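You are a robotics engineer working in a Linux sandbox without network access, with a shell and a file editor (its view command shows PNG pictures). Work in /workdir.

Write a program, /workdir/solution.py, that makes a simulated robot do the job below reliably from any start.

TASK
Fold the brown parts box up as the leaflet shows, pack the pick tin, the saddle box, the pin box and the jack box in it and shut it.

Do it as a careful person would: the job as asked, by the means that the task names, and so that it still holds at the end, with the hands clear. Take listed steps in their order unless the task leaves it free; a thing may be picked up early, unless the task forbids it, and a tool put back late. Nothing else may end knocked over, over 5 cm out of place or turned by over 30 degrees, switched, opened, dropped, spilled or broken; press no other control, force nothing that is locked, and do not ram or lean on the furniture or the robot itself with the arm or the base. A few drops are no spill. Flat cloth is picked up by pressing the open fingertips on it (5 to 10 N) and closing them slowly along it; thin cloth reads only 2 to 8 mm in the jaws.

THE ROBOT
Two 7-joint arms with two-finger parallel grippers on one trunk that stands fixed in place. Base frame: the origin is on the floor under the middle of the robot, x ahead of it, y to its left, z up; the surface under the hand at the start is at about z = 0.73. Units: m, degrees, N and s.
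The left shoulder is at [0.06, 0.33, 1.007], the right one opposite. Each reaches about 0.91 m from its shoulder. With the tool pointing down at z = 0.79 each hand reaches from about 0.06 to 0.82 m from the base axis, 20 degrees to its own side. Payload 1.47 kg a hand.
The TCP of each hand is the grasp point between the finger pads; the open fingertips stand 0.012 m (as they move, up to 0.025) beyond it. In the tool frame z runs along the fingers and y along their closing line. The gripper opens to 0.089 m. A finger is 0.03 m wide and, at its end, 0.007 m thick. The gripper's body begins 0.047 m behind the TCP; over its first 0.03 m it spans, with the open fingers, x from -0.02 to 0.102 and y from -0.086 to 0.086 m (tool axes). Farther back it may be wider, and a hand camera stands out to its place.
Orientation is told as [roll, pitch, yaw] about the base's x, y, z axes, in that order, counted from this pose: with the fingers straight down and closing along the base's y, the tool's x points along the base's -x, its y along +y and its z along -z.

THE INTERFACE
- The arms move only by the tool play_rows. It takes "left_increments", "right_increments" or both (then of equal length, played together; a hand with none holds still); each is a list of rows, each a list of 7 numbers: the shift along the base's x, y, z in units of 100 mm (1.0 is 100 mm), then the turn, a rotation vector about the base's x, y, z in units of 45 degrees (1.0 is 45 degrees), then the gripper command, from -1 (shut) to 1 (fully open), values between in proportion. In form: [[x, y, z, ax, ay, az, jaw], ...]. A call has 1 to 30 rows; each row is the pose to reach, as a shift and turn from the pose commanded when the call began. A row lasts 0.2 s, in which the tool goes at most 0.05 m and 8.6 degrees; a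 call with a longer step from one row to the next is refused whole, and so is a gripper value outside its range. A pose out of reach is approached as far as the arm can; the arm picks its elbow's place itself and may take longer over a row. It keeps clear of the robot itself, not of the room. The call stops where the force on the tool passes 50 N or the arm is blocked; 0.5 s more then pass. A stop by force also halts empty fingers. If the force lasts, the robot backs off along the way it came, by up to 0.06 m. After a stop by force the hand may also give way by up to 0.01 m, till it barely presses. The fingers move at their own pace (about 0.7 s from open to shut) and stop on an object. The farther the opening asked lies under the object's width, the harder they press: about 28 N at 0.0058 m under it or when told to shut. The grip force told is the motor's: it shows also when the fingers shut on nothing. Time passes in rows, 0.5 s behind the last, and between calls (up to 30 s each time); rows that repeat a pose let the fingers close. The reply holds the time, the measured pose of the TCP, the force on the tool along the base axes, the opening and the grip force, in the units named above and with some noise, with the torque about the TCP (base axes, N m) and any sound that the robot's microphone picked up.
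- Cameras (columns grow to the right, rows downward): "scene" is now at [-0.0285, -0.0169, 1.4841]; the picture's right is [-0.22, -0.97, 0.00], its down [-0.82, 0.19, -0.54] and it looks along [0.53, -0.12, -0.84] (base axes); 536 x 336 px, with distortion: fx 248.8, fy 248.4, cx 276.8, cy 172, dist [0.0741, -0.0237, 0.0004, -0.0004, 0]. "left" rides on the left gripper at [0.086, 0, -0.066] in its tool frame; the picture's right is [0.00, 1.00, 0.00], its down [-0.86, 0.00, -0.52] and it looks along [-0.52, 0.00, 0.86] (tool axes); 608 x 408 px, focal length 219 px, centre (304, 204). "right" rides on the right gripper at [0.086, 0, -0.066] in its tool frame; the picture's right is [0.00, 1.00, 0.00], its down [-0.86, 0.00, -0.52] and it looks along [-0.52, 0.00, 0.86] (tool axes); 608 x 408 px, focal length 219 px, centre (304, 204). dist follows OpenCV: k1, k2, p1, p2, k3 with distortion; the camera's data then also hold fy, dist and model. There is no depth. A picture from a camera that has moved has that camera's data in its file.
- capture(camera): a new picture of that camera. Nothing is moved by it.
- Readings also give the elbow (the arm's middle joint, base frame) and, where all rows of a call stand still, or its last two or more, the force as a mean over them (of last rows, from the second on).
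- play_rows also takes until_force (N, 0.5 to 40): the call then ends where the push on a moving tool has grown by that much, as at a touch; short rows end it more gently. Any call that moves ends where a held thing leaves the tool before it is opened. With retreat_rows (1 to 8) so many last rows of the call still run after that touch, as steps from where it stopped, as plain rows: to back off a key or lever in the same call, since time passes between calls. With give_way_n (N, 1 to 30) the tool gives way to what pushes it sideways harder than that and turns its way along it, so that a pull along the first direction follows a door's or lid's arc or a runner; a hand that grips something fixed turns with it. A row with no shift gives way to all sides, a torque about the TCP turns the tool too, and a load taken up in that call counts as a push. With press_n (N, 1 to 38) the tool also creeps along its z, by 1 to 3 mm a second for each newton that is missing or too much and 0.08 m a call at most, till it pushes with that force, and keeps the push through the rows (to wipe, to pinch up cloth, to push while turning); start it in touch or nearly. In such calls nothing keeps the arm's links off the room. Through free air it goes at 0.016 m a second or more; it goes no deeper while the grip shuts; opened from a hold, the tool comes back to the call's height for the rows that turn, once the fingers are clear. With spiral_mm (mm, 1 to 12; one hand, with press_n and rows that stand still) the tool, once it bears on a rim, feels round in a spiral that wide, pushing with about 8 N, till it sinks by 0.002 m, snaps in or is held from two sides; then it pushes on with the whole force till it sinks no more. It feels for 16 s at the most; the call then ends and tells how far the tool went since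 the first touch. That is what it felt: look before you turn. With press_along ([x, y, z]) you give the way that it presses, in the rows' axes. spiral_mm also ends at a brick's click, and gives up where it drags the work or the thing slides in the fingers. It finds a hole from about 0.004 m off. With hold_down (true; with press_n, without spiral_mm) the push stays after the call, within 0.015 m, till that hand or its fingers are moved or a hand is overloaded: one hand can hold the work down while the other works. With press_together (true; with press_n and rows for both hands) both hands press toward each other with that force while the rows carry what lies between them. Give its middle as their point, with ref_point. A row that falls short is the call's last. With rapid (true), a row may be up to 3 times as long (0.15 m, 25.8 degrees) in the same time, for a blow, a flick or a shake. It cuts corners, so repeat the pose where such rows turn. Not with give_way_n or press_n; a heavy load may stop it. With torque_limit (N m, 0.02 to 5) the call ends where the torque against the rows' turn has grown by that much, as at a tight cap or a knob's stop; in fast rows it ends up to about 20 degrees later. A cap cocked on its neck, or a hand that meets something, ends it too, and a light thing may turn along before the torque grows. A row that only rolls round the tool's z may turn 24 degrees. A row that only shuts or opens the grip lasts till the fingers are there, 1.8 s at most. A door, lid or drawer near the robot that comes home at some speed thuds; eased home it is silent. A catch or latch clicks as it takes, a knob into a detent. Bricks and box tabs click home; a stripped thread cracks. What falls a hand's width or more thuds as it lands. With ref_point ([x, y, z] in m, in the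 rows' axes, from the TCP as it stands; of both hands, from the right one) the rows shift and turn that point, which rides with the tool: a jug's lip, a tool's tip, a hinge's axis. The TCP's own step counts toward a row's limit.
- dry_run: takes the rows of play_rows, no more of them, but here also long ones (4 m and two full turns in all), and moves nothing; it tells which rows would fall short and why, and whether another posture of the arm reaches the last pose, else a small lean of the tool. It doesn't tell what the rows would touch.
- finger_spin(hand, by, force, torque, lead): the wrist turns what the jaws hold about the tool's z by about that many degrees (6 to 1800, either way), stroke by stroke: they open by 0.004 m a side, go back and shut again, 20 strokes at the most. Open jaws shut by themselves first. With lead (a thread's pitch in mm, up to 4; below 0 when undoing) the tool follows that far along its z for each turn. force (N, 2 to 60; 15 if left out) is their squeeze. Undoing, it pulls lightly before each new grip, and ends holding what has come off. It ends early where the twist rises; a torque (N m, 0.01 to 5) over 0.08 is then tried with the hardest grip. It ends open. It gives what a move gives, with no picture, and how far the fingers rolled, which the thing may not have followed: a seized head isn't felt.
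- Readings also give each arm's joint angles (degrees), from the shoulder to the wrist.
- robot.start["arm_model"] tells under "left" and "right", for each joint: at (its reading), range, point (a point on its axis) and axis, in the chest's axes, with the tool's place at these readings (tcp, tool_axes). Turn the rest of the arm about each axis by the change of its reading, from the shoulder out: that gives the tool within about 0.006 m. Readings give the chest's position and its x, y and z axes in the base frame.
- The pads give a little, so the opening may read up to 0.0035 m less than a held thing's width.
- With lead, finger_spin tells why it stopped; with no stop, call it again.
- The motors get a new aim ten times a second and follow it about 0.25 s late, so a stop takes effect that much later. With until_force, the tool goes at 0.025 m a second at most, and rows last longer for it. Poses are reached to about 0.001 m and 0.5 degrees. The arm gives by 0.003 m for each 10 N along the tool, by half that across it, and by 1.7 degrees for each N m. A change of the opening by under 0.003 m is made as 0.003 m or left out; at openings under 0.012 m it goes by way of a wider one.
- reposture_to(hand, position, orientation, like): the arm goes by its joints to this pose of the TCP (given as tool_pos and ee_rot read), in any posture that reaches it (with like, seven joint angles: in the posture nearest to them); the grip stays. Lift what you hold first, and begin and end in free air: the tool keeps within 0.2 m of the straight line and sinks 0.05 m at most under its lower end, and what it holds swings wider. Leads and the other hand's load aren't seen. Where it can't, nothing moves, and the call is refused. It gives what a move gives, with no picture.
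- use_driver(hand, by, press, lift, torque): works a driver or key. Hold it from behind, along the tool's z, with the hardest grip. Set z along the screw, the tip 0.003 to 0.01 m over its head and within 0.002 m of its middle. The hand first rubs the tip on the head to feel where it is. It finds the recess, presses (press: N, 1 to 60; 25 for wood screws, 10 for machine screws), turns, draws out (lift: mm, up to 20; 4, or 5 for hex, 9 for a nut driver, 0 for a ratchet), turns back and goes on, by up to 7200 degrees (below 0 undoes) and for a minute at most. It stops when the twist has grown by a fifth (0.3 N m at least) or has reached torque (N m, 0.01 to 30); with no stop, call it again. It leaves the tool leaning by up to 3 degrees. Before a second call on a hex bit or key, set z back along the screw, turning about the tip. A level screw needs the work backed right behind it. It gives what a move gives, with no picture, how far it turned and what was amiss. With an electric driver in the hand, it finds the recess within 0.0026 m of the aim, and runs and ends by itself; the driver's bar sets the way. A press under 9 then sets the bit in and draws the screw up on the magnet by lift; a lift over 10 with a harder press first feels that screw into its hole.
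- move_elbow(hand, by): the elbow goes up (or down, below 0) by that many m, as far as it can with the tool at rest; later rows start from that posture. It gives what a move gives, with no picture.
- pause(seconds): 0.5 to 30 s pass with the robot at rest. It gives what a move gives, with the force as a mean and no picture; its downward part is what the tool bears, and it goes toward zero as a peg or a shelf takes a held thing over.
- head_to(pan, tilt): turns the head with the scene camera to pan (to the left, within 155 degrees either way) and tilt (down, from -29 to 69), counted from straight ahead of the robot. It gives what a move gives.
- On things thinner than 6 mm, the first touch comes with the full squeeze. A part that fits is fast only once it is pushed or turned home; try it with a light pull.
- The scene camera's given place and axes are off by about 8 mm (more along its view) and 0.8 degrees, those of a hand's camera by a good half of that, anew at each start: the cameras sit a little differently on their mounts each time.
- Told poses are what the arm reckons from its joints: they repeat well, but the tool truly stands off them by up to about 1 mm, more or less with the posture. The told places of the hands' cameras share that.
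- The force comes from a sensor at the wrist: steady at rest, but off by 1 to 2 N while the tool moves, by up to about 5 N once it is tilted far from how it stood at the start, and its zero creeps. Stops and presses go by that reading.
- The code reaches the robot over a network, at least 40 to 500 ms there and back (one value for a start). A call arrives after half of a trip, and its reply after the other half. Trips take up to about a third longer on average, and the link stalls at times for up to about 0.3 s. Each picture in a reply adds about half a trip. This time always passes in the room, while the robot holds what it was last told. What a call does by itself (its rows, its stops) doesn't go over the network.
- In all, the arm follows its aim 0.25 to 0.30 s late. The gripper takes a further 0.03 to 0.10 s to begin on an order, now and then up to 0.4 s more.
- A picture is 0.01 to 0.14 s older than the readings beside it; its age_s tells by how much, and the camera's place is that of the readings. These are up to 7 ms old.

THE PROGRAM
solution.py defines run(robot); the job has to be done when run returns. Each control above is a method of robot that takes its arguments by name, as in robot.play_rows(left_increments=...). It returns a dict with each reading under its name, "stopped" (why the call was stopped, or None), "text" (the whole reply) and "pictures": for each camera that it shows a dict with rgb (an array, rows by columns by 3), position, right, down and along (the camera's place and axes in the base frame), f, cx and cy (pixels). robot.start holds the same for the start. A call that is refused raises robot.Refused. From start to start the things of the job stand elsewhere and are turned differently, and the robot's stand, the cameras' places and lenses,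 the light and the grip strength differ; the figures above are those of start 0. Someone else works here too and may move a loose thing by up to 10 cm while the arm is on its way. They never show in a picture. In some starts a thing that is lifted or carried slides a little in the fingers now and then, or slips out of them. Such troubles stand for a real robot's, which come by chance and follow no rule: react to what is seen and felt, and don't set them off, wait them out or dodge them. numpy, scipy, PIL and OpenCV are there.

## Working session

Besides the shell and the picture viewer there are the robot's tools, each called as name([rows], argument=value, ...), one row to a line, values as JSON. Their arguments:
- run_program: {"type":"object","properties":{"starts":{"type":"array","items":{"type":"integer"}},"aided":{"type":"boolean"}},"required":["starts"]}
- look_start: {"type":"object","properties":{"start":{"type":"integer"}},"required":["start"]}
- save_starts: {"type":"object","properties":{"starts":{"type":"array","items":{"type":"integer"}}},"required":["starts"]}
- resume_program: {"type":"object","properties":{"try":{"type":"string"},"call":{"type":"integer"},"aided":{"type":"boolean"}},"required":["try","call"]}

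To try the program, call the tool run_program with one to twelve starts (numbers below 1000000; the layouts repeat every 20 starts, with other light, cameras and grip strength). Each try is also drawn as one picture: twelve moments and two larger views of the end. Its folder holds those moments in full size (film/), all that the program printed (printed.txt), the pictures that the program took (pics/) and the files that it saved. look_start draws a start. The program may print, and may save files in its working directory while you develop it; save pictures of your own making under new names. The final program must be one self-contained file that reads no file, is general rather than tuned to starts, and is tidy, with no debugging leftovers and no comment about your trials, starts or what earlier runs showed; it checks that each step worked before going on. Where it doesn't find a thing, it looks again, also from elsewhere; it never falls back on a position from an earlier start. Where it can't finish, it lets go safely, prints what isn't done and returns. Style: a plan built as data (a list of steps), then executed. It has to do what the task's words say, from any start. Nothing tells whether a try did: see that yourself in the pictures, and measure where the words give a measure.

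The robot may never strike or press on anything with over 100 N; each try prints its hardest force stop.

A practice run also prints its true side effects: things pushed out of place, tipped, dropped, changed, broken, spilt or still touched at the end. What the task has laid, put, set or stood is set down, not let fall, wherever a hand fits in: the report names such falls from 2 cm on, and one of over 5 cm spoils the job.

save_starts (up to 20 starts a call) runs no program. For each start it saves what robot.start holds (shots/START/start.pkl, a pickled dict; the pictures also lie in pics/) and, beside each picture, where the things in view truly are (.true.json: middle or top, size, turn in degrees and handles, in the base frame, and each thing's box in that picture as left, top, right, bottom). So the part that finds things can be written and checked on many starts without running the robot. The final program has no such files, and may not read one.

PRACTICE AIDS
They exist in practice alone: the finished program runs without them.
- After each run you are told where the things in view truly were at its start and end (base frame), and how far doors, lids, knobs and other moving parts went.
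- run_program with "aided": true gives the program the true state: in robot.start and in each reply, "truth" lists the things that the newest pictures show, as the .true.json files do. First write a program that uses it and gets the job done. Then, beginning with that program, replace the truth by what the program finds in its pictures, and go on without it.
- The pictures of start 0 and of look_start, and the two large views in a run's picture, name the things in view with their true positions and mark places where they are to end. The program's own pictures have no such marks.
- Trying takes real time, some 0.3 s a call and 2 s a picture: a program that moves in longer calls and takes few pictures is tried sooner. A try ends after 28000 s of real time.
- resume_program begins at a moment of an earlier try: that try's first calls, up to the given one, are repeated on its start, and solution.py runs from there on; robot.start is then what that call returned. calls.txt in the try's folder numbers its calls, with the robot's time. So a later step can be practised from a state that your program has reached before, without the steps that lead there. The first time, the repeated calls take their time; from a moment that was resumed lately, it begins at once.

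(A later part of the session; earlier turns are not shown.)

```bash
cd /workdir && cat src/head.py src/motion.py
```

```text
"""Folds the parts box as its leaflet shows, packs the four parts and shuts the lid.

The job is the list PLAN at the end of this file. Each step has a test, made on what the cameras and the
fingers report, and is repeated until that test holds. Points in the base frame are in m; points in a Frame
or at a Hinge are in mm; angles are in degrees.
"""
import re
from collections import namedtuple

import cv2
import numpy as np
from scipy.spatial.transform import Rotation as Rot

MM = 1e-3
TABLE = 0.73
LEFT, RIGHT = "left", "right"
HANDS = (LEFT, RIGHT)
SIGN = {LEFT: 1, RIGHT: -1}
OTHER = {LEFT: RIGHT, RIGHT: LEFT}
UP = np.array([0.0, 0.0, 1.0])
DOWN = np.diag([-1.0, 1.0, -1.0])
FULL = 0.0889

# Length, width and height of each part, and its place in the box.
PARTS = {"saddle box": (58, 34, 17), "pin box": (52, 36, 16), "pick tin": (56, 38, 16), "jack box": (54, 40, 18)}
SLOTS = {"saddle box": (-36, 28), "pin box": (38, 28), "pick tin": (37, -22), "jack box": (-38, -22)}


class Trouble(Exception):
    """Something did not go as planned; the step is begun again after a new look."""


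# ---------------------------------------------------------------- geometry

def rot(axis, angle):
    return Rot.from_euler(axis, angle, degrees=True).as_matrix()


def unit(angle):
    return np.array([np.cos(np.radians(angle)), np.sin(np.radians(angle))])


def bearing(vector):
    return np.degrees(np.arctan2(vector[1], vector[0]))


def wrap(angle, period=360):
    return (angle + period / 2) % period - period / 2


def tool(yaw, lean=0, toward=0):
    """Axes of a tool that points down, is turned by yaw and leans its body toward a bearing."""
    return rot("z", toward) @ rot("y", lean) @ rot("z", yaw - toward) @ DOWN


def tip_length(gap):
    """How far the fingers' ends stand beyond the TCP at this opening."""
    return np.sqrt(0.055 ** 2 - (0.03547 - (FULL - gap) / 2) ** 2) - 0.03004


class Pose:
    """A hand's pose: the point between the fingers' ends, the tool's axes and the opening."""

    def __init__(self, tip, axes, gap):
        self.tip, self.axes, self.gap = np.array(tip, float), np.array(axes, float), float(gap)

    @property
    def tcp(self):
        return self.tip - self.axes[:, 2] * tip_length(self.gap)

    def shifted(self, by):
        return Pose(self.tip + by, self.axes, self.gap)

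    def backed(self, mm):
        return self.shifted(-mm * MM * self.axes[:, 2])

    def opened(self, mm):
        return Pose(self.tip, self.axes, min(mm * MM, FULL))

    def swung(self, point, axis, angle):
        turn = Rot.from_rotvec(np.radians(angle) * np.asarray(axis)).as_matrix()
        return Pose(point + turn @ (self.tip - point), turn @ self.axes, self.gap)

    def toward(self, other, part):
        turn = Rot.from_rotvec(part * Rot.from_matrix(other.axes @ self.axes.T).as_rotvec()).as_matrix()
        return Pose(self.tip + part * (other.tip - self.tip), turn @ self.axes, self.gap + part * (other.gap - self.gap))


class Frame:
    """A place and a turn on the table."""

    def __init__(self, x, y, yaw):
        self.origin, self.yaw, self.axes = np.array([x, y, TABLE]), yaw, rot("z", yaw)

    def point(self, x, y, z=0):
        return self.origin + self.axes @ np.array([x, y, z]) * MM

    def local(self, point):
        return (point - self.origin) @ self.axes / MM

    def pose(self, x, y, z, axes, gap=0):
        return Pose(self.point(x, y, z), self.axes @ axes, min(gap * MM, FULL))

    def distance(self, other):
        return np.linalg.norm(self.origin - other.origin) / MM


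class Hinge:
    """A crease as one hand works on it: d runs outward from the crease, z up from the table.

    The fingers close across the crease, and the hand leans outward.
    """

    def __init__(self, frame, at, outward, hand):
        self.origin, self.hand = frame.point(*at), hand
        self.out = frame.axes @ np.r_[unit(outward), 0]

    def centred(self, d, z, lean, gap=0):
        """The pose with the middle between the fingers' ends at (d, z)."""
        cos, sin = unit(lean)
        along, across = -(sin * self.out + cos * UP), SIGN[self.hand] * (sin * UP - cos * self.out)
        return Pose(self.origin + (d * self.out + z * UP) * MM, np.c_[np.cross(across, along), across, along], gap * MM)

    def pose(self, d, z, lean, gap):
        """The pose with the outer finger's end at (d, z)."""
        cos, sin = unit(lean)
        return self.centred(d - cos * gap / 2, z + sin * gap / 2, lean, gap)

    def spanning(self, inner, outer):
        """The pose with the two fingers' ends at these points."""
        span = np.subtract(inner, outer)
        return self.pose(*outer, 180 - bearing(span) % 360, np.hypot(*span))

    def under(self, angle, radius, lean, gap=24):
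        """The outer finger bears the panel, raised to this angle, from below."""
        return self.pose(*(radius * unit(angle) + 1.5 * unit(angle - 90) + (0, 1.5)), lean, gap)

    def astride(self, angle, gap, radius=22):
        """The fingers lie along both faces of the panel, raised to this angle."""
        return self.centred(*(radius * unit(angle) + (0, 1.5)), 90 - angle, gap)

    def outer_finger(self, pose):
        """(d, z) of the outer finger's end in this pose."""
        end = (pose.tip - SIGN[self.hand] * pose.axes[:, 1] * pose.gap / 2 - self.origin) / MM
        return np.array([end @ self.out, end[2]])


# ---------------------------------------------------------------- the arms

class Chain:
    """One arm's kinematics, in the base frame."""

    def __init__(self, model, chest, chest_axes):
        self.zero, self.limits = np.radians(model["at"]), np.radians(model["range"])
        self.points = chest + np.array(model["point"]) @ chest_axes
        self.spin = np.array(model["axis"]) @ chest_axes
        self.spin /= np.linalg.norm(self.spin, axis=1)[:, None]
        self.tcp = chest + np.array(model["tcp"]) @ chest_axes
        self.axes = Rot.from_matrix((np.array(model["tool_axes"]) @ chest_axes).T).as_matrix()
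        self.shoulder = self.points[0]

    def forward(self, q):
        turns = Rot.from_rotvec(self.spin * (q - self.zero)[:, None]).as_matrix()
        r, t, points, spins = np.eye(3), np.zeros(3), [], []
        for turn, point, spin in zip(turns, self.points, self.spin):
            points.append(r @ point + t)
            spins.append(r @ spin)
            r, t = r @ turn, t + r @ (point - turn @ point)
        return r @ self.tcp + t, r @ self.axes, np.array(points), np.array(spins)

    def solve(self, pose, q, rest):
        """Joint angles near q that reach the pose, drawn toward the rest posture; None if there are none."""
        weight = np.array([0.3, 0.3, 1.0, 0.0, 0.3, 0.1, 0.02])
        for step in range(60):
            tcp, axes, points, spins = self.forward(q)
            error = np.r_[pose.tcp - tcp, 0.3 * Rot.from_matrix(pose.axes @ axes.T).as_rotvec()]
            if step > 20 and np.linalg.norm(error) < 5e-4:
                return q
            jacobian = np.vstack([np.cross(spins, tcp - points).T, 0.3 * spins.T])
            inverse = jacobian.T @ np.linalg.inv(jacobian @ jacobian.T + 1e-4 * np.eye(6))
            change = inverse @ error + (step < 20) * 0.5 * (np.eye(7) - inverse @ jacobian) @ (weight * (rest - q))
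            change *= min(1.0, 0.4 / (np.abs(change).max() + 1e-9))
            q = np.clip(q + change, self.limits[:, 0] + 0.1, self.limits[:, 1] - 0.1)
        return None

    def posture(self, pose):
        """Joint angles with the elbow up, the forearm unrolled and the last joint near its middle, or None."""
        wrist = pose.tcp - 0.25 * pose.axes[:, 2] - self.shoulder
        rest = np.radians([bearing(wrist) * self.spin[0, 2], 15, 0, 115, 0, 60, 0])
        found = [self.solve(pose, np.r_[rest[:6], roll], rest) for roll in (0, 2, -2)]
        found = [q for q in found if q is not None]
        weight = np.array([0.3, 0.3, 1, 0, 0.5, 0.1, 0.1])
        return np.degrees(min(found, key=lambda q: weight @ (q - rest) ** 2)) if found else None

    def reaches(self, pose):
        """Whether the pose is reached with the elbow still bent and room left in the last joint."""
        q = self.posture(pose)
        return q is not None and q[3] > 50 and abs(q[6]) < 155


class Arms:
    """Moves the hands through poses and keeps track of what they were last told."""

    def __init__(self, robot):
        self.robot, self.last, self.clicks = robot, robot.start, 0
        chest, chest_axes = np.array(self.last["chest position"]), np.array(self.last["chest axes"])
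        self.chain = {h: Chain(self.last["arm_model"][h], chest, chest_axes) for h in HANDS}
        self.aim = {h: self.measured(h) for h in HANDS}

    def measured(self, hand, gap=None):
        axes = Rot.from_euler("xyz", self.last[hand + "_ee_rot"], degrees=True).as_matrix() @ DOWN
        gap = np.clip(self.last[hand + "_opening"], 0, FULL) if gap is None else gap
        return Pose(np.array(self.last[hand + "_tool_pos"]) + axes[:, 2] * tip_length(gap), axes, gap)

    def force(self, hand):
        return np.array(self.last[hand + "_ft_force"])

    def opening(self, hand):
        return self.last[hand + "_opening"] / MM

    def note(self, reply):
        self.last = reply
        self.clicks += str(reply.get("heard", "")).count("click")

    def pause(self, seconds):
        self.note(self.robot.pause(seconds=seconds))

    def settle(self, *hands):
        """Takes the measured poses as the aims, as the robot does after a stop."""
        for hand in hands:
            self.aim[hand] = self.measured(hand, self.aim[hand].gap)

    def rows(self, hand, poses):
        base = self.aim[hand]
        return [np.r_[(p.tcp - base.tcp) * 10, Rot.from_matrix(p.axes @ base.axes.T).as_rotvec(degrees=True) / 45,
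                      np.clip(2 * p.gap / FULL - 1, -1, 1)].tolist() for p in poses]

    def play(self, poses, carrying=False, **options):
        """Plays one pose a row. Card that slides off a fingertip is no loss unless the hand is carrying it."""
        while len(next(iter(poses.values()))):
            part, poses = {h: p[:30] for h, p in poses.items()}, {h: p[30:] for h, p in poses.items()}
            self.note(self.robot.play_rows(**{h + "_increments": self.rows(h, p) for h, p in part.items()}, **options))
            self.aim.update({h: p[-1] for h, p in part.items()})
            why = self.last["stopped"] or next((key for key in self.last if "out of reach" in key), None)
            if why or options:
                self.settle(*(HANDS if self.last["stopped"] else part))
            if why and (carrying or options or "left the tool" not in why):
                raise Trouble(why)
            if why:
                row = int(re.search(r"row (\d+)", why).group(1))
                rest = {h: p[min(row, len(p) - 1):] + poses[h] for h, p in part.items()}
                lead = self.between({h: [self.aim[h], p[0]] for h, p in rest.items()}, 0.1, 30)
                poses = {h: lead[h] + p[1:] for h, p in rest.items()}

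    @staticmethod
    def between(ways, speed, turn):
        """Rows along the hands' waypoints, within a speed (m/s) and a rate of turn (degrees/s)."""
        poses = {h: [] for h in ways}
        for i in range(len(next(iter(ways.values()))) - 1):
            seconds = max(max(np.linalg.norm(b.tcp - a.tcp) / speed, np.linalg.norm(b.tip - a.tip) / speed,
                              np.degrees(Rot.from_matrix(b.axes @ a.axes.T).magnitude()) / turn, abs(b.gap - a.gap) / 0.1)
                          for a, b in (w[i:i + 2] for w in ways.values()))
            count = int(np.ceil(seconds / 0.2 - 1e-6))
            for h, w in ways.items():
                poses[h] += [w[i].toward(w[i + 1], (k + 1) / count) for k in range(count)]
        return {h: p or [ways[h][-1]] for h, p in poses.items()}

    def move(self, ways, speed=0.2, turn=40, wait=0, rest=0, **options):
        """Moves each hand through its pose or list of poses, with still rows before (wait) and after (rest)."""
        ways = {h: w if isinstance(w, list) else [w] for h, w in ways.items()}
        poses = self.between({h: [self.aim[h]] + w for h, w in ways.items()}, speed, turn)
        self.play({h: [self.aim[h]] * wait + p + [p[-1]] * rest for h, p in poses.items()}, **options)

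    @staticmethod
    def turn_of(hand, axes):
        """The tool's turn about the vertical, counted within the range that this arm's wrist has."""
        _, _, z, w = Rot.from_matrix(axes @ DOWN).as_quat()
        middle = 130 * SIGN[hand]
        return middle + wrap(np.degrees(2 * np.arctan2(z, w)) - middle)

    def way(self, hand, pose, height):
        """Waypoints up to a height (mm), across with the wrist turning the way that it can, and down to the pose."""
        high = [Pose([*p.tip[:2], max(p.tip[2], TABLE + height * MM)], p.axes, p.gap) for p in (self.aim[hand], pose)]
        turns = [self.turn_of(hand, p.axes) for p in high]
        leans = [Pose(p.tip, p.axes @ DOWN @ rot("z", -t), p.gap) for p, t in zip(high, turns)]
        way = []
        for part in np.linspace(0, 1, 5):
            p = leans[0].toward(leans[1], part)
            way.append(Pose(p.tip, p.axes @ rot("z", np.interp(part, (0, 1), turns)) @ DOWN, p.gap))
        return way + [high[1].toward(pose, 0.85), pose]

    def go(self, poses, height=100, **options):
        self.move({h: self.way(h, p, height) for h, p in poses.items()}, speed=0.22, turn=42, **options)

    def straighten(self, hand, pose):
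        """Brings the arm by its joints to the pose, in its usual posture, unless it stands so already."""
        like = self.chain[hand].posture(pose)
        if like is None or np.abs(like - self.last[hand + "_joint angles"]).max() < 12:
            return
        tcp = Pose(pose.tip, pose.axes, self.aim[hand].gap).tcp
        angles = Rot.from_matrix(pose.axes @ DOWN).as_euler("xyz", degrees=True)
        try:
            self.note(self.robot.reposture_to(hand=hand, position=tcp.tolist(), orientation=angles.tolist(), like=like.tolist()))
        except self.robot.Refused:
            return
        self.settle(hand)
```

```bash
cd /workdir && sed -n 255,335p src/job.py; cat src/vision.py; cat src/aided.py src/log.py; cat mk.sh lg.sh
```

```text
        self.arms.move({hand: pose.opened(36)}, speed=0.08)
        self.pinch(hand, pose, thickness)

    def release(self, hand):
        pose = self.arms.aim[hand].opened(40)
        self.arms.move({hand: [pose, pose.backed(55)]}, speed=0.08)

    def drag(self, hand, goal):
        """Slides and turns the gripped box to the goal, keeping it off the leaflet."""
        box, grip, way = self.box, self.arms.aim[hand], []
        for part in np.linspace(0, 1, 9)[1:]:
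            turn, place = part * wrap(goal.yaw - box.yaw), box.origin + part * (goal.origin - box.origin)
            ahead = (box.outline() @ rot("z", box.yaw + turn)[0]).max() * MM
            place[0] = min(place[0], self.mat.far - 0.025 - ahead)
            way.append(grip.swung(box.origin, UP, turn).shifted(place - box.origin))
        self.arms.move({hand: way}, speed=0.1, turn=30, carrying=True)
        self.box = Box(*place[:2], goal.yaw, box.angles)

    def bring(self, name):
        """Takes the box by its right side wall to a station."""
        box = self.box
        hand = RIGHT if wrap(box.yaw) < -20 else LEFT
        if box.tipped:
            pose = box.pose(86.5, 18.6, 32, tool(90)).swung(box.point(0, 69.1, 1.5), box.axes[:, 0], -box["tray"])
            pose = Pose(pose.tip, box.axes @ tool(90, 18, 90), 0)
        else:
            pose = Hinge(box, (86.5, 0), 0, hand).astride(90, 0)
        self.grab(hand, pose, 180 if box["back wall"] > 20 else 100)
        self.drag(hand, self.station(name))
        self.release(hand)

    # ------------------------------------------------------------ the leaflet's steps

    def side_hinge(self, hand):
        """The side wall that faces this hand's way: its sign along the box's x, and its hinge."""
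        side = 1 if SIGN[hand] * self.box.axes[1, 0] > 0 else -1
        return side, Hinge(self.box, (86.5 * side, 0), 90 - 90 * side, hand)

    def raise_side(self):
        """Raises a side wall and, by it, brings the blank to where both hands can work on it."""
        arms, box = self.arms, self.box
        up = [h for h in HANDS if box[SIDES[self.side_hinge(h)[0]]] > 30]
        if up and self.stands_at("sides"):
            hand = OTHER[up[0]]
        elif up:
            hand = up[0]
        else:
            hand = RIGHT if arms.chain[RIGHT].reaches(self.side_hinge(RIGHT)[1].pose(62, 5, 38, 30)) else LEFT
        side, hinge = self.side_hinge(hand)
        self.hold(OTHER[hand], 0, 0, -90 * SIGN[hand] - box.yaw)
        self.lift(hinge, 49.5, box[SIDES[side]], push=14)
        arms.move({hand: hinge.under(70, 22, 20)}, speed=0.04)
        self.pinch(hand, hinge.astride(70, 0))
        self.withdraw(OTHER[hand])
        arms.move({hand: hinge.astride(90, 0)}, carrying=True)
        if not self.stands_at("sides"):
            self.drag(hand, self.station("sides"))
            hinge = self.side_hinge(hand)[1]
        arms.move({hand: hinge.astride(52, 0)}, turn=30)
        self.release(hand)

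    def sides_up(self, count):
        return self.stands_at("sides") and sum(self.box[name] > 30 for name in SIDES.values()) >= count

    def crease_sides(self):
        """Both hands bend the side walls far inward, against each other, so that they spring back to upright."""
        arms, hinges = self.arms, {h: self.side_hinge(h)[1] for h in HANDS}

        def along(points):
            return {h: [hinge.centred(d, z, 15) for d, z in points] for h, hinge in hinges.items()}

        path = [(35, 18), (14, 21), (0, 23), (-12, 26), (-22, 28), (-29, 27), (-35.5, 20)]
        self.approach({h: way[0] for h, way in along([(62, 18)]).items()}, 80)
        arms.move(along(path), speed=0.05)
        arms.pause(7)
        arms.move(along(path[-2::-1]), speed=0.03)

    def fold_ears(self, end):
        """Sweeps the two ears at the back (1) or the front (-1) inward, well past square."""
        arms, box, hand = self.arms, self.box, LEFT if end > 0 else RIGHT
        self.hold(OTHER[hand], 0, 4 - 4 * end, -90 * end, lean=22)

# ---------------------------------------------------------------- the things

class Box(Frame):
    """The parts box: the place of its floor, the angle of each crease, and how far the tray is tipped back."""

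    def __init__(self, x, y, yaw, angles):
        super().__init__(x, y, yaw)
        self.angles = dict(angles)

    def __getitem__(self, name):
        return self.angles.get(name, 0.0)

    @property
    def tipped(self):
        return self["tray"] > 20

    def outline(self):
        """Corner points that span the box, in its own frame."""
        front = -75 if self["front wall"] > 60 else -175
        return np.array([(x * s, y, 0) for s in (-1, 1) for x, y in ((83, front), (125, max(front, -125)), (123, 222), (70, 287))])


class Part(Frame):
    def __init__(self, x, y, yaw, size):
        super().__init__(x, y, yaw)
        self.size = size


# ---------------------------------------------------------------- the cameras

class View:
    """One picture, with its camera's place."""

    def __init__(self, camera, picture):
        self.camera, self.picture = camera, picture
        self.position = np.array(picture["position"], float)
        self.axes = np.array([picture["right"], picture["down"], picture["along"]], float)
        self.rgb = np.asarray(picture["rgb"], np.float32)
        smooth = np.log(cv2.GaussianBlur(self.rgb, (0, 0), 0.8) + 2)
        tint = smooth[..., [0, 2]] - smooth[..., [1]]
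        greenish = (tint[..., 0] < -0.12) & (tint[..., 1] < 0.02) & (smooth[..., 1] > 4)
        self.tint = tint - np.median(tint[greenish], axis=0)
        self.light = smooth[..., 1] - np.median(smooth[..., 1][greenish])
        self.mat = (np.linalg.norm(self.tint, axis=2) < 0.11) & (self.light > -1)
        self.card = (np.linalg.norm(self.tint - (0.44, -0.18), axis=2) < 0.16) & (self.light > -1)

    def project(self, points):
        local = (points - self.position) @ self.axes.T
        x, y = (local[..., k] / np.maximum(local[..., 2], 1e-3) for k in (0, 1))
        if self.picture.get("dist") is not None:
            k1, k2, p1, p2, k3 = self.picture["dist"]
            r2 = x * x + y * y
            r2c = np.minimum(r2, 2.5)
            scale = 1 + r2c * (k1 + r2c * (k2 + r2c * k3))
            x, y = x * scale + 2 * p1 * x * y + p2 * (r2 + 2 * x * x), y * scale + p1 * (r2 + 2 * y * y) + 2 * p2 * x * y
        p = self.picture
        return np.stack([p["f"] * x + p["cx"] - 0.5, p.get("fy", p["f"]) * y + p["cy"] - 0.5], -1)

    @staticmethod
    def sample(image, pixels):
        flat = np.clip(pixels, -1e4, 1e4).astype(np.float32)
        return cv2.remap(image.astype(np.float32), flat[..., 0], flat[..., 1], cv2.INTER_LINEAR)


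class Mat:
    """The free part of the green mat: its near edge, its far end at the leaflet, and the room round each place."""

    STEP, X, Y = 0.005, np.arange(0.1, 1.0, 0.005), np.arange(-0.7, 0.6, 0.005)

    def __init__(self, views, box, parts):
        grid = np.stack(np.meshgrid(self.X, self.Y, [TABLE], indexing="ij"), -1)[:, :, 0]
        mat = np.any([v.sample(v.mat, v.project(grid)) > 0.5 for v in views], axis=0)
        mat = cv2.morphologyEx(mat.astype(np.uint8), cv2.MORPH_OPEN, np.ones((5, 5), np.uint8)) > 0
        middle = np.abs(self.Y + 0.2) < 0.2
        self.near = self.X[np.argmax(mat[:, middle].mean(axis=1) > 0.3)]
        local = box.local(grid)
        free = mat | (grid[..., 0] < self.near + 0.02) | ((np.abs(local[..., 0]) < 150) & (np.abs(local[..., 1] - 56) < 245))
        for part in parts:
            free |= np.linalg.norm(grid[..., :2] - part.origin[:2] - (0.007, 0), axis=2) < 0.055
        taken = cv2.morphologyEx((~free).astype(np.uint8), cv2.MORPH_OPEN, np.ones((9, 9), np.uint8))
        self.distances = cv2.distanceTransform(1 - taken, cv2.DIST_L2, 5) * self.STEP
        ahead = taken[:, np.abs(self.Y - 0.02) < 0.2].any(axis=1) & (self.X > self.near + 0.3)
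        self.far = self.X[np.argmax(ahead)] if ahead.any() else self.X[-1]

    def room(self, point):
        """The distance (m) from a point to the nearest thing that stands on or beside the mat."""
        return self.distances[np.abs(self.X - point[0]).argmin(), np.abs(self.Y - point[1]).argmin()]


class Eyes:
    def __init__(self, robot):
        self.robot = robot

    def view(self, camera):
        return View(camera, self.robot.capture(camera=camera)["pictures"][camera])

def find_box(self,views,old,bent=()):
    b=true_box(views,old)
    if b is None: raise Trouble('no box in sight')
    record('box',views,old=plain(old),true=plain(b),bent=bent); log('LOOK',ST['step'],'|',state(b)); return b
def find_part(self,views,name,box):
    p=true_part(views,name); record('part',views,name=name,box=plain(box)); return p
def calibrate(self,views,box):
    b=true_box(views,box); record('cal',views,true=plain(b)); return b
def moved(self,before,now,box):
    b=true_box([now],box); m=b is not None and (b.distance(box)>4 or abs(wrap(b.yaw-box.yaw))>2.5); record('moved',[before,now],moved=m,box=plain(box)); return m
Eyes.find_box,Eyes.find_part,Eyes.calibrate,Eyes.moved=find_box,find_part,calibrate,moved


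# ================================================================ development only
import pickle, time
np.set_printoptions(precision=1, suppress=True, linewidth=200)
SH={'left side':'LS','right side':'RS','left front ear':'LFE','right front ear':'RFE','left back ear':'LBE','right back ear':'RBE','front wall':'FW','wall top':'WT','inner wall':'IW','back wall':'BW','lid':'LID','left lid wing':'LW','right lid wing':'RW','lid flap':'FL','tray':'TR'}
LOG=open('log.txt','w'); REC=[]; KNOWN={}; ST={'n':0,'t':0,'step':'','job':None}
def log(*a): print(*a,file=LOG,flush=True)
class Logged:
    def __init__(s,robot): s.r=robot; s.start=robot.start; s.Refused=robot.Refused
    def __getattr__(s,n):
        def call(**k):
            r=getattr(s.r,n)(**k); ST['n']+=1; ST['t']=r.get('time_s',ST['t']); ST['reply']=r
            T=things(r); ch={k:T[k]['now'] for k in SH if k in T and abs(T[k]['now']-KNOWN.get(k,0))>1.5}; KNOWN.update({k:T[k]['now'] for k in SH if k in T})
            if n!='capture':
                import inspect
                where='/'.join(f'{f.function}' for f in inspect.stack()[1:7][::-1] if f.function not in ('play','move','carry_out','run','_co','carry'))
                log(f"#{ST['n']} {r.get('time_s')} {where} {[a for a in k if 'incr' not in a] or ''} {r.get('stopped') or ''} "+' '.join(f"\n     {h[0]} q={np.round(r[h+'_joint angles']).astype(int).tolist()} p={np.round(np.array(r[h+'_tool_pos'])*1e3,1).tolist()} f={r[h+'_ft_force']} o={r[h+'_opening']*1e3:.1f}" for h in HANDS if h+'_increments' in k or k.get('hand')==h or n=='pause')+' '+str({a:v for a,v in r.items() if not any(w in a for w in ('left_','right_','time_s','chest','head','text','pictures','truth','stopped','joints allow'))} or ''))
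            if ch: log('     T '+' '.join(f'{SH[k]}={v:.0f}' for k,v in ch.items()),[round(c*1e3) for c in T['brown parts box']['centre']]+[T['brown parts box']['yaw'],T['brown parts box']['tilt']] if 'brown parts box' in T else '')
            return r
        return call
def things(r):
    t=r.get('truth') or []
    return {x['name'].replace('brown parts box ',''):x for x in (t['things'] if isinstance(t,dict) else t) if x['name'].startswith('brown parts') or x['name'] in PARTS}
_view=Eyes.view
def view(self,camera):
    v=_view(self,camera); v.truth=things(ST['reply']); v.call=ST['n']; return v
Eyes.view=view
def true_box(views,old):
    T={}
    for v in views: T.update(v.truth)
    if 'brown parts box' not in T: return None
    b=T['brown parts box']; ang=dict(old.angles) if old else {}; ang.update(KNOWN)
    ang.update({k:T[k]['now'] for k in SH if k in T}); ang['tray']=b['tilt']
    flat={'left side':(-86.5,0),'right side':(86.5,0),'back wall':(0,69.1),'front wall':(0,-69.1)}
    lid={'back wall':(0,69.1),'lid':(0,118),'left lid wing':(-82,182),'right lid wing':(82,182),'lid flap':(0,246)}
    P=lid if b['tilt']>10 else {**flat,**lid} if abs(ang.get('back wall',0))+abs(ang.get('lid',0))<3 else flat
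    pts=[(v,T[k]['pivot'][:2]) for k,v in P.items() if k in T]+([((0,0),b['centre'][:2])] if b['tilt']<=10 else [])
    a=np.array([p[0] for p in pts])*MM; c=np.array([p[1] for p in pts]); am,cm=a.mean(0),c.mean(0); H=(a-am).T@(c-cm); yaw=b['yaw']
    if len(pts)>2: yaw+=np.clip(wrap(np.degrees(np.arctan2(H[0,1]-H[1,0],H[0,0]+H[1,1]))-yaw),-.5,.5)
    return Box(*(cm-rot('z',yaw)[:2,:2]@am),yaw,ang)
def true_part(views,name):
    for v in views:
        if name in v.truth:
            t=v.truth[name]
            if t['tilt']>10: log('TILTED',t)
            return Part(*t['centre'][:2],t['yaw'],PARTS[name])
def record(kind,views,**more):
    REC.append(dict(kind=kind,step=ST['step'],calls=[(v.call,v.camera) for v in views],truth=[v.truth for v in views],**more)); pickle.dump(REC,open('rec.pkl','wb'))
def plain(b): return b and (b.origin[0],b.origin[1],b.yaw,dict(b.angles))
SEEN={}
def state(b):
    now={SH[k]:round(v) for k,v in b.angles.items() if k in SH and abs(v-SEEN.get(SH[k],0))>2.5}; SEEN.update(now)
    return f"({b.origin[0]*1e3:.0f},{b.origin[1]*1e3:.0f},{b.yaw:.0f}) "+' '.join(f'{k}={v}' for k,v in now.items())
_co=Job.carry_out
def carry(self,step):
    ST['step']=step.name; ST['job']=self; log(f"== {step.name} (after call {ST['n']})")
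    pickle.dump(dict(box=plain(self.box),mat=self.mat and self.mat.__dict__,locked=self.locked,bends=self.wing_bends,call=ST['n'],eyes={k:v for k,v in self.eyes.__dict__.items() if k!='robot'}),open(f'step{PLAN.index(step):02d}.pkl','wb'))
    ok=_co(self,step)
    if step is PLAN[0] and ok: log(f'mat {self.mat.near:.3f} {self.mat.far:.3f}')
    return ok
Job.carry_out=carry
_run=run
def run(robot):
    robot=Logged(robot)
    if RESUME:
        d=pickle.load(open(f'/workdir/runs/{RESUME[0]}/step{RESUME[1]:02d}.pkl','rb')); job=Job(robot); ST['n']=d['call']
        job.box=Box(*d['box']); job.mat=Mat.__new__(Mat); job.mat.__dict__.update(d['mat']); job.locked=d['locked']; job.wing_bends=d['bends']; job.eyes.__dict__.update(d['eyes']); job.look()
        for step in PLAN[RESUME[1]:STOP]:
            if not job.carry_out(step): print('FAILED',step.name); break
    else:
        if STOP: del PLAN[STOP:]
        _run(robot)
    print('sim',round(ST['t']),'calls',ST['n'])
#!/bin/bash
# mk.sh aided|log|final [STOP] [RESUME run] [RESUME step]
cd /workdir; cat src/head.py src/motion.py src/vision.py src/job.py > solution.py
if [ "$1" != final ]; then cat src/log.py >> solution.py; echo "STOP=${2:-None}; RESUME=$([ -n "$3" ] && echo "('$3',$4)" || echo None)" >> solution.py; fi
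if [ "$1" = aided ]; then cat src/aided.py >> solution.py; fi
if [ "$1" != final ] && [ -f exp.py ]; then cat exp.py >> solution.py; fi
python3 -m py_compile solution.py
#!/bin/bash
# lg.sh RUN [from-pattern] [lines]: compact log
f=$(ls -d /workdir/runs/$(printf %03d $1)_*)/log.txt
sed -n "/^== ${2:-}/,\$p" $f | grep -vE "look/|withdraw|straighten" | awk '/^#/{h=$0; sub(/^#[0-9]+ [0-9.]+ /,"",h); n=$1; next} /^     [lr] q=/{ if(h!="") {match($0,/f=\[[^]]*\] o=[0-9.-]*/); printf "%s %s %s %s\n", n, substr(h,1,70), $1, substr($0,RSTART,RLENGTH)}; h=""; next} {print}' | cut -c1-170 | head -${3:-80}
```

```bash
cd /workdir; ls runs | tail -40; ls src_old
```

```text
030_start0
031_start0
032_start0
033_start0
034_start0
035_start0
036_start0
037_start0
038_start0
039_start0
040_start0
041_start0
042_start0
043_start0
044_start0
045_start0
046_start0
047_start0
048_start0
049_start0
050_start0
051_start0
052_start0
053_start0
054_start0
055_start0
056_start0
057_start0
058_start0
059_start1
060_start1
061_start1
062_start1
063_start1
064_start1
065_start1
066_start1
067_start1
068_start1
069_start1
dev.py
exp056.py
motion.py
```

```bash
cd /workdir && ./lg.sh 69 lift 200 | grep -v hold; ls runs/069_start1 runs/069_start1/film | head -40
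```

```text
== lift the inner wall's end (after call 187)
     T LS=84 LBE=77 RBE=76 [447, 18, 732, 0.0, 0]
#193 pry_inner_wall/pry/go    r f=[-0.3, 0.8, 0.5] o=50.3
#194 pry_inner_wall/pry    r f=[-0.8, -0.5, 5.3] o=50.7
#195 pry_inner_wall/pry    r f=[-1.2, -2.9, 5.7] o=51.3
#196 pry_inner_wall/pry ['press_n', 'press_along']   r f=[0.6, 2.0, 1.3] o=50.3
     T WT=12 IW=-2 [448, 18, 731, 0.0, 0]
#197 pry_inner_wall    r f=[0.3, 1.4, 1.3] o=50.3
LOOK lift the inner wall's end | (444,20,-1) WT=12
== crease the wall top (after call 203)
#209 crease_wall_top/go    r f=[0.8, 1.5, 1.6] o=29.9
#210 crease_wall_top    r f=[1.0, -1.6, 0.3] o=25.2
     T FW=18 WT=28 IW=7 [446, 19, 731, -1.0, 0]
#211 crease_wall_top/pinch    r f=[1.4, 3.8, 1.7] o=2.7
     T FW=20 WT=25 [446, 19, 731, -1.0, 0]
#212 crease_wall_top    r f=[-0.6, -3.3, 1.4] o=2.7
     T FW=13 WT=67 IW=21 [446, 19, 731, -1.0, 0]
#213 crease_wall_top    r f=[2.6, 0.3, 2.0] o=3.1
     T FW=7 WT=43 IW=9 [446, 19, 731, -1.0, 0]
#214 crease_wall_top/release    r f=[0.4, 1.1, 1.2] o=40.1
     T WT=34 [446, 19, 731, -1.0, 0]
LOOK crease the wall top | (442,22,-1) FW=7 WT=34 IW=8
== fold the front wall up (after call 221)
#227 fold_front_wall/go    r f=[0.8, 0.8, 0.9] o=0.0
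#228 fold_front_wall    r f=[-2.9, -12.7, 15.0] o=0.0
     T LS=82 RS=81 LFE=103 RFE=104 FW=92 WT=54 IW=19 [443, 21, 731, -1.0, 0]
#229 fold_front_wall    r f=[-6.7, -6.4, 41.4] o=0.0
     T RS=83 LFE=98 RFE=98 WT=28 IW=80 [443, 22, 731, -1.0, 0]
#230 <module>/fold_front_wall/pause ['seconds']   l f=[-0.3, 1.3, 29.2] o=0.0
     T LS=88 RS=88 LFE=89 RFE=89 FW=88 WT=71 [443, 22, 731, -1.0, 0]
#231 fold_front_wall    r f=[0.1, 0.9, 0.9] o=0.0
     T LFE=85 RFE=85 FW=49 WT=39 IW=43 [443, 21, 731, -1.0, 0]
LOOK fold the front wall up | (439,23,-1) LS=87 LFE=85 FW=49 WT=39 IW=43 RS=87 RFE=85
== roll the inner wall into its slots (after call 238)
#244 roll_inner_wall/go    r f=[0.5, 2.2, 2.1] o=80.2
#245 roll_inner_wall    r f=[0.8, 2.0, 1.9] o=80.2
#246 roll_inner_wall    r f=[-0.9, -5.2, 7.5] o=9.2
     T LFE=90 RFE=90 FW=90 WT=70 IW=110 [441, 22, 731, -1.0, 0]
#247 roll_inner_wall    r f=[-0.6, -4.7, 6.9] o=9.2
#248 roll_inner_wall    r f=[-1.5, -1.8, 9.3] o=11.2
     T WT=63 IW=114 [441, 23, 731, -1.0, 0]
#249 roll_inner_wall    r f=[-3.1, -7.8, 7.3] o=9.9
     T WT=69 IW=111 [441, 23, 731, -1.0, 0]
#250 roll_inner_wall    r f=[-0.4, 2.0, 9.2] o=13.3
     T WT=53 IW=119 [441, 23, 731, -1.0, 0]
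#251 roll_inner_wall    r f=[-3.2, -11.0, 8.6] o=9.9
     T WT=65 IW=115 [441, 23, 731, -1.0, 0]
#252 roll_inner_wall    r f=[1.2, 4.5, 6.2] o=14.3
     T WT=49 IW=122 [441, 23, 731, -1.0, 0]
#253 roll_inner_wall    r f=[-1.8, -10.6, 7.2] o=11.2
     T WT=64 IW=116 [441, 23, 731, -1.0, 0]
#254 roll_inner_wall    r f=[2.2, 4.9, 5.1] o=14.3
     T WT=48 IW=122 [441, 23, 731, -1.0, 0]
#255 roll_inner_wall    r f=[-2.3, -12.0, 6.1] o=11.2
     T WT=63 IW=117 [441, 24, 731, -1.0, 0]
#256 roll_inner_wall    r f=[1.9, 6.0, 4.6] o=15.6
     T WT=47 IW=122 [442, 24, 731, -1.0, 0]
#257 roll_inner_wall    r f=[-1.0, -10.9, 3.8] o=11.2
     T WT=62 IW=117 [441, 24, 731, -1.0, 0]
#258 roll_inner_wall    r f=[2.7, -2.4, 2.9] o=9.2
     T WT=60 IW=119 [441, 24, 731, -1.0, 0]
#259 roll_inner_wall/release    r f=[-0.2, 0.1, -0.1] o=40.5
     T LFE=85 RFE=85 FW=51 WT=39 IW=72 [441, 24, 731, -1.0, 0]
LOOK roll the inner wall into its slots | (438,25,-1) IW=72
#272 roll_inner_wall/go    r f=[0.6, 2.0, 1.9] o=79.9
#273 roll_inner_wall    r f=[0.9, 2.1, 1.5] o=79.9
#274 roll_inner_wall    r f=[-1.1, -3.0, 6.5] o=9.2
     T LFE=90 RFE=90 FW=90 WT=60 IW=119 [439, 25, 731, -1.0, 0]
#275 roll_inner_wall    r f=[-0.7, -2.7, 6.0] o=9.2
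#276 roll_inner_wall    r f=[-1.1, 1.5, 4.4] o=11.6
     T WT=58 [439, 25, 731, -1.0, 0]
#277 roll_inner_wall    r f=[-0.8, -5.6, 7.1] o=9.9
     T WT=62 [439, 25, 731, -1.0, 0]
#278 roll_inner_wall    r f=[-1.8, 3.4, 7.4] o=13.6
     T WT=52 IW=120 [439, 25, 731, -1.0, 0]
#279 roll_inner_wall    r f=[-0.5, -7.1, 7.1] o=9.9
     T WT=62 IW=118 [439, 25, 731, -1.0, 0]
#280 roll_inner_wall    r f=[3.1, 6.6, 1.5] o=15.0
     T WT=50 IW=121 [439, 25, 731, -1.0, 0]
#281 roll_inner_wall    r f=[-1.4, -8.5, 2.7] o=10.9
     T WT=62 IW=117 [440, 25, 731, -1.0, 0]
#282 roll_inner_wall    r f=[2.4, 5.5, 1.8] o=15.0
     T WT=50 IW=121 [440, 25, 731, -1.0, 0]
#283 roll_inner_wall    r f=[-0.4, -8.0, 2.7] o=11.2
     T WT=62 IW=117 [440, 25, 731, -1.0, 0]
#284 roll_inner_wall    r f=[2.9, 8.5, 1.9] o=16.0
     T WT=48 IW=121 [440, 25, 731, -1.0, 0]
#285 roll_inner_wall    r f=[-1.2, -9.4, 3.0] o=11.2
     T WT=62 IW=117 [440, 26, 731, -1.0, 0]
#286 roll_inner_wall    r f=[3.0, 1.4, 1.6] o=9.2
     T WT=60 IW=119 [440, 26, 731, -1.0, 0]
#287 roll_inner_wall/release    r f=[-0.2, 0.2, -0.1] o=39.4
     T LFE=85 RFE=85 FW=51 WT=39 IW=72 [440, 26, 731, -1.0, 0]
LOOK roll the inner wall into its slots | (435,28,-1) 
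#300 roll_inner_wall/go    r f=[1.0, 1.8, 2.1] o=79.9
#301 roll_inner_wall    r f=[0.8, 2.2, 1.5] o=79.9
#302 roll_inner_wall    r f=[-1.6, -6.0, 6.9] o=9.2
     T LFE=90 RFE=90 FW=90 WT=60 IW=120 [437, 27, 731, -1.0, 0]
#303 roll_inner_wall    r f=[-1.5, -3.2, 6.7] o=9.2
#304 roll_inner_wall    r f=[-1.2, -0.4, 8.4] o=11.6
     T WT=58 [437, 27, 731, -1.0, 0]
#305 roll_inner_wall    r f=[-2.1, -7.1, 6.5] o=9.9
     T WT=61 [437, 27, 731, -1.0, 0]
#306 roll_inner_wall    r f=[0.6, 2.1, 5.1] o=13.6
     T WT=52 IW=120 [437, 27, 731, -1.0, 0]
#307 roll_inner_wall    r f=[-4.5, -9.8, 4.7] o=9.9
     T WT=62 IW=118 [437, 27, 731, -1.0, 0]
#308 roll_inner_wall    r f=[2.4, 4.2, 4.4] o=15.0
     T WT=50 IW=121 [437, 27, 731, -1.0, 0]
#309 roll_inner_wall    r f=[-1.1, -9.1, 2.0] o=11.2
     T WT=62 IW=117 [437, 27, 731, -1.0, 0]
#310 roll_inner_wall    r f=[2.4, 5.0, 4.4] o=15.0
     T WT=50 IW=121 [437, 28, 731, -1.0, 0]
#311 roll_inner_wall    r f=[-0.4, -9.5, 2.7] o=11.2
     T WT=62 IW=117 [437, 28, 731, -1.0, 0]
#312 roll_inner_wall    r f=[2.3, 6.6, 5.3] o=16.0
     T WT=47 IW=121 [437, 28, 731, -1.0, 0]
#313 roll_inner_wall    r f=[-1.1, -10.3, 2.3] o=11.2
     T WT=63 IW=117 [437, 28, 732, -1.0, 0]
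#314 roll_inner_wall    r f=[4.5, 1.8, -0.3] o=9.2
     T WT=60 IW=119 [437, 28, 731, -1.0, 0]
#315 roll_inner_wall/release    r f=[-0.3, 0.3, 0.0] o=39.4
     T LFE=85 RFE=85 FW=51 WT=39 IW=72 [437, 28, 731, -1.0, 0]
LOOK roll the inner wall into its slots | (433,30,-2) 
#328 roll_inner_wall/go    r f=[1.0, 2.1, 1.8] o=79.9
#329 roll_inner_wall    r f=[0.8, 2.3, 1.5] o=79.9
#330 roll_inner_wall    r f=[-0.1, -1.9, 3.5] o=9.2
     T LFE=90 RFE=90 FW=90 WT=60 IW=120 [434, 29, 731, -2.0, 0]
#331 roll_inner_wall    r f=[-0.1, -1.8, 3.6] o=9.2
#332 roll_inner_wall    r f=[1.3, 1.7, 2.9] o=11.6
     T WT=57 [434, 29, 731, -2.0, 0]
#333 roll_inner_wall    r f=[-1.1, -6.7, 3.5] o=9.9
     T WT=62 [434, 30, 731, -2.0, 0]
#334 roll_inner_wall    r f=[2.6, 5.7, 2.2] o=13.6
     T WT=52 IW=121 [434, 30, 731, -2.0, 0]
#335 roll_inner_wall    r f=[-2.8, -7.4, 4.2] o=9.9
     T WT=62 IW=117 [434, 30, 731, -2.0, 0]
#336 roll_inner_wall    r f=[2.9, 5.6, 4.9] o=15.0
     T WT=49 IW=121 [434, 30, 731, -2.0, 0]
#337 roll_inner_wall    r f=[-2.0, -8.5, 3.6] o=11.2
     T WT=63 IW=117 [434, 30, 731, -2.0, 0]
#338 roll_inner_wall    r f=[3.4, 8.4, 1.6] o=15.0
     T WT=50 IW=121 [434, 30, 731, -2.0, 0]
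#339 roll_inner_wall    r f=[-0.2, -9.5, 4.4] o=11.2
     T WT=62 IW=117 [434, 30, 731, -2.0, 0]
#340 roll_inner_wall    r f=[3.6, 8.7, 4.6] o=16.0
     T WT=47 IW=122 [434, 31, 731, -2.0, 0]
#341 roll_inner_wall    r f=[-1.1, -9.0, 3.8] o=11.2
     T WT=63 IW=117 [434, 31, 731, -2.0, 0]
#342 roll_inner_wall    r f=[3.3, 1.3, 0.2] o=9.2
     T WT=60 IW=119 [434, 31, 731, -2.0, 0]
#343 roll_inner_wall/release    r f=[-0.1, 0.7, 0.0] o=39.4
     T LFE=85 RFE=85 FW=51 WT=39 IW=72 [434, 31, 731, -2.0, 0]
LOOK roll the inner wall into its slots | (429,33,-2) 
runs/069_start1:
calls.txt
film
film.png
log.txt
pics
printed.txt
rec.pkl
solution.py
step11.pkl
step12.pkl
step13.pkl
step14.pkl

runs/069_start1/film:
00_351s.png
01_375s.png
02_385s.png
03_419s.png
04_456s.png
05_481s.png
06_513s.png
07_540s.png
08_575s.png
09_632s.png
10_667s.png
11_694s.png
```

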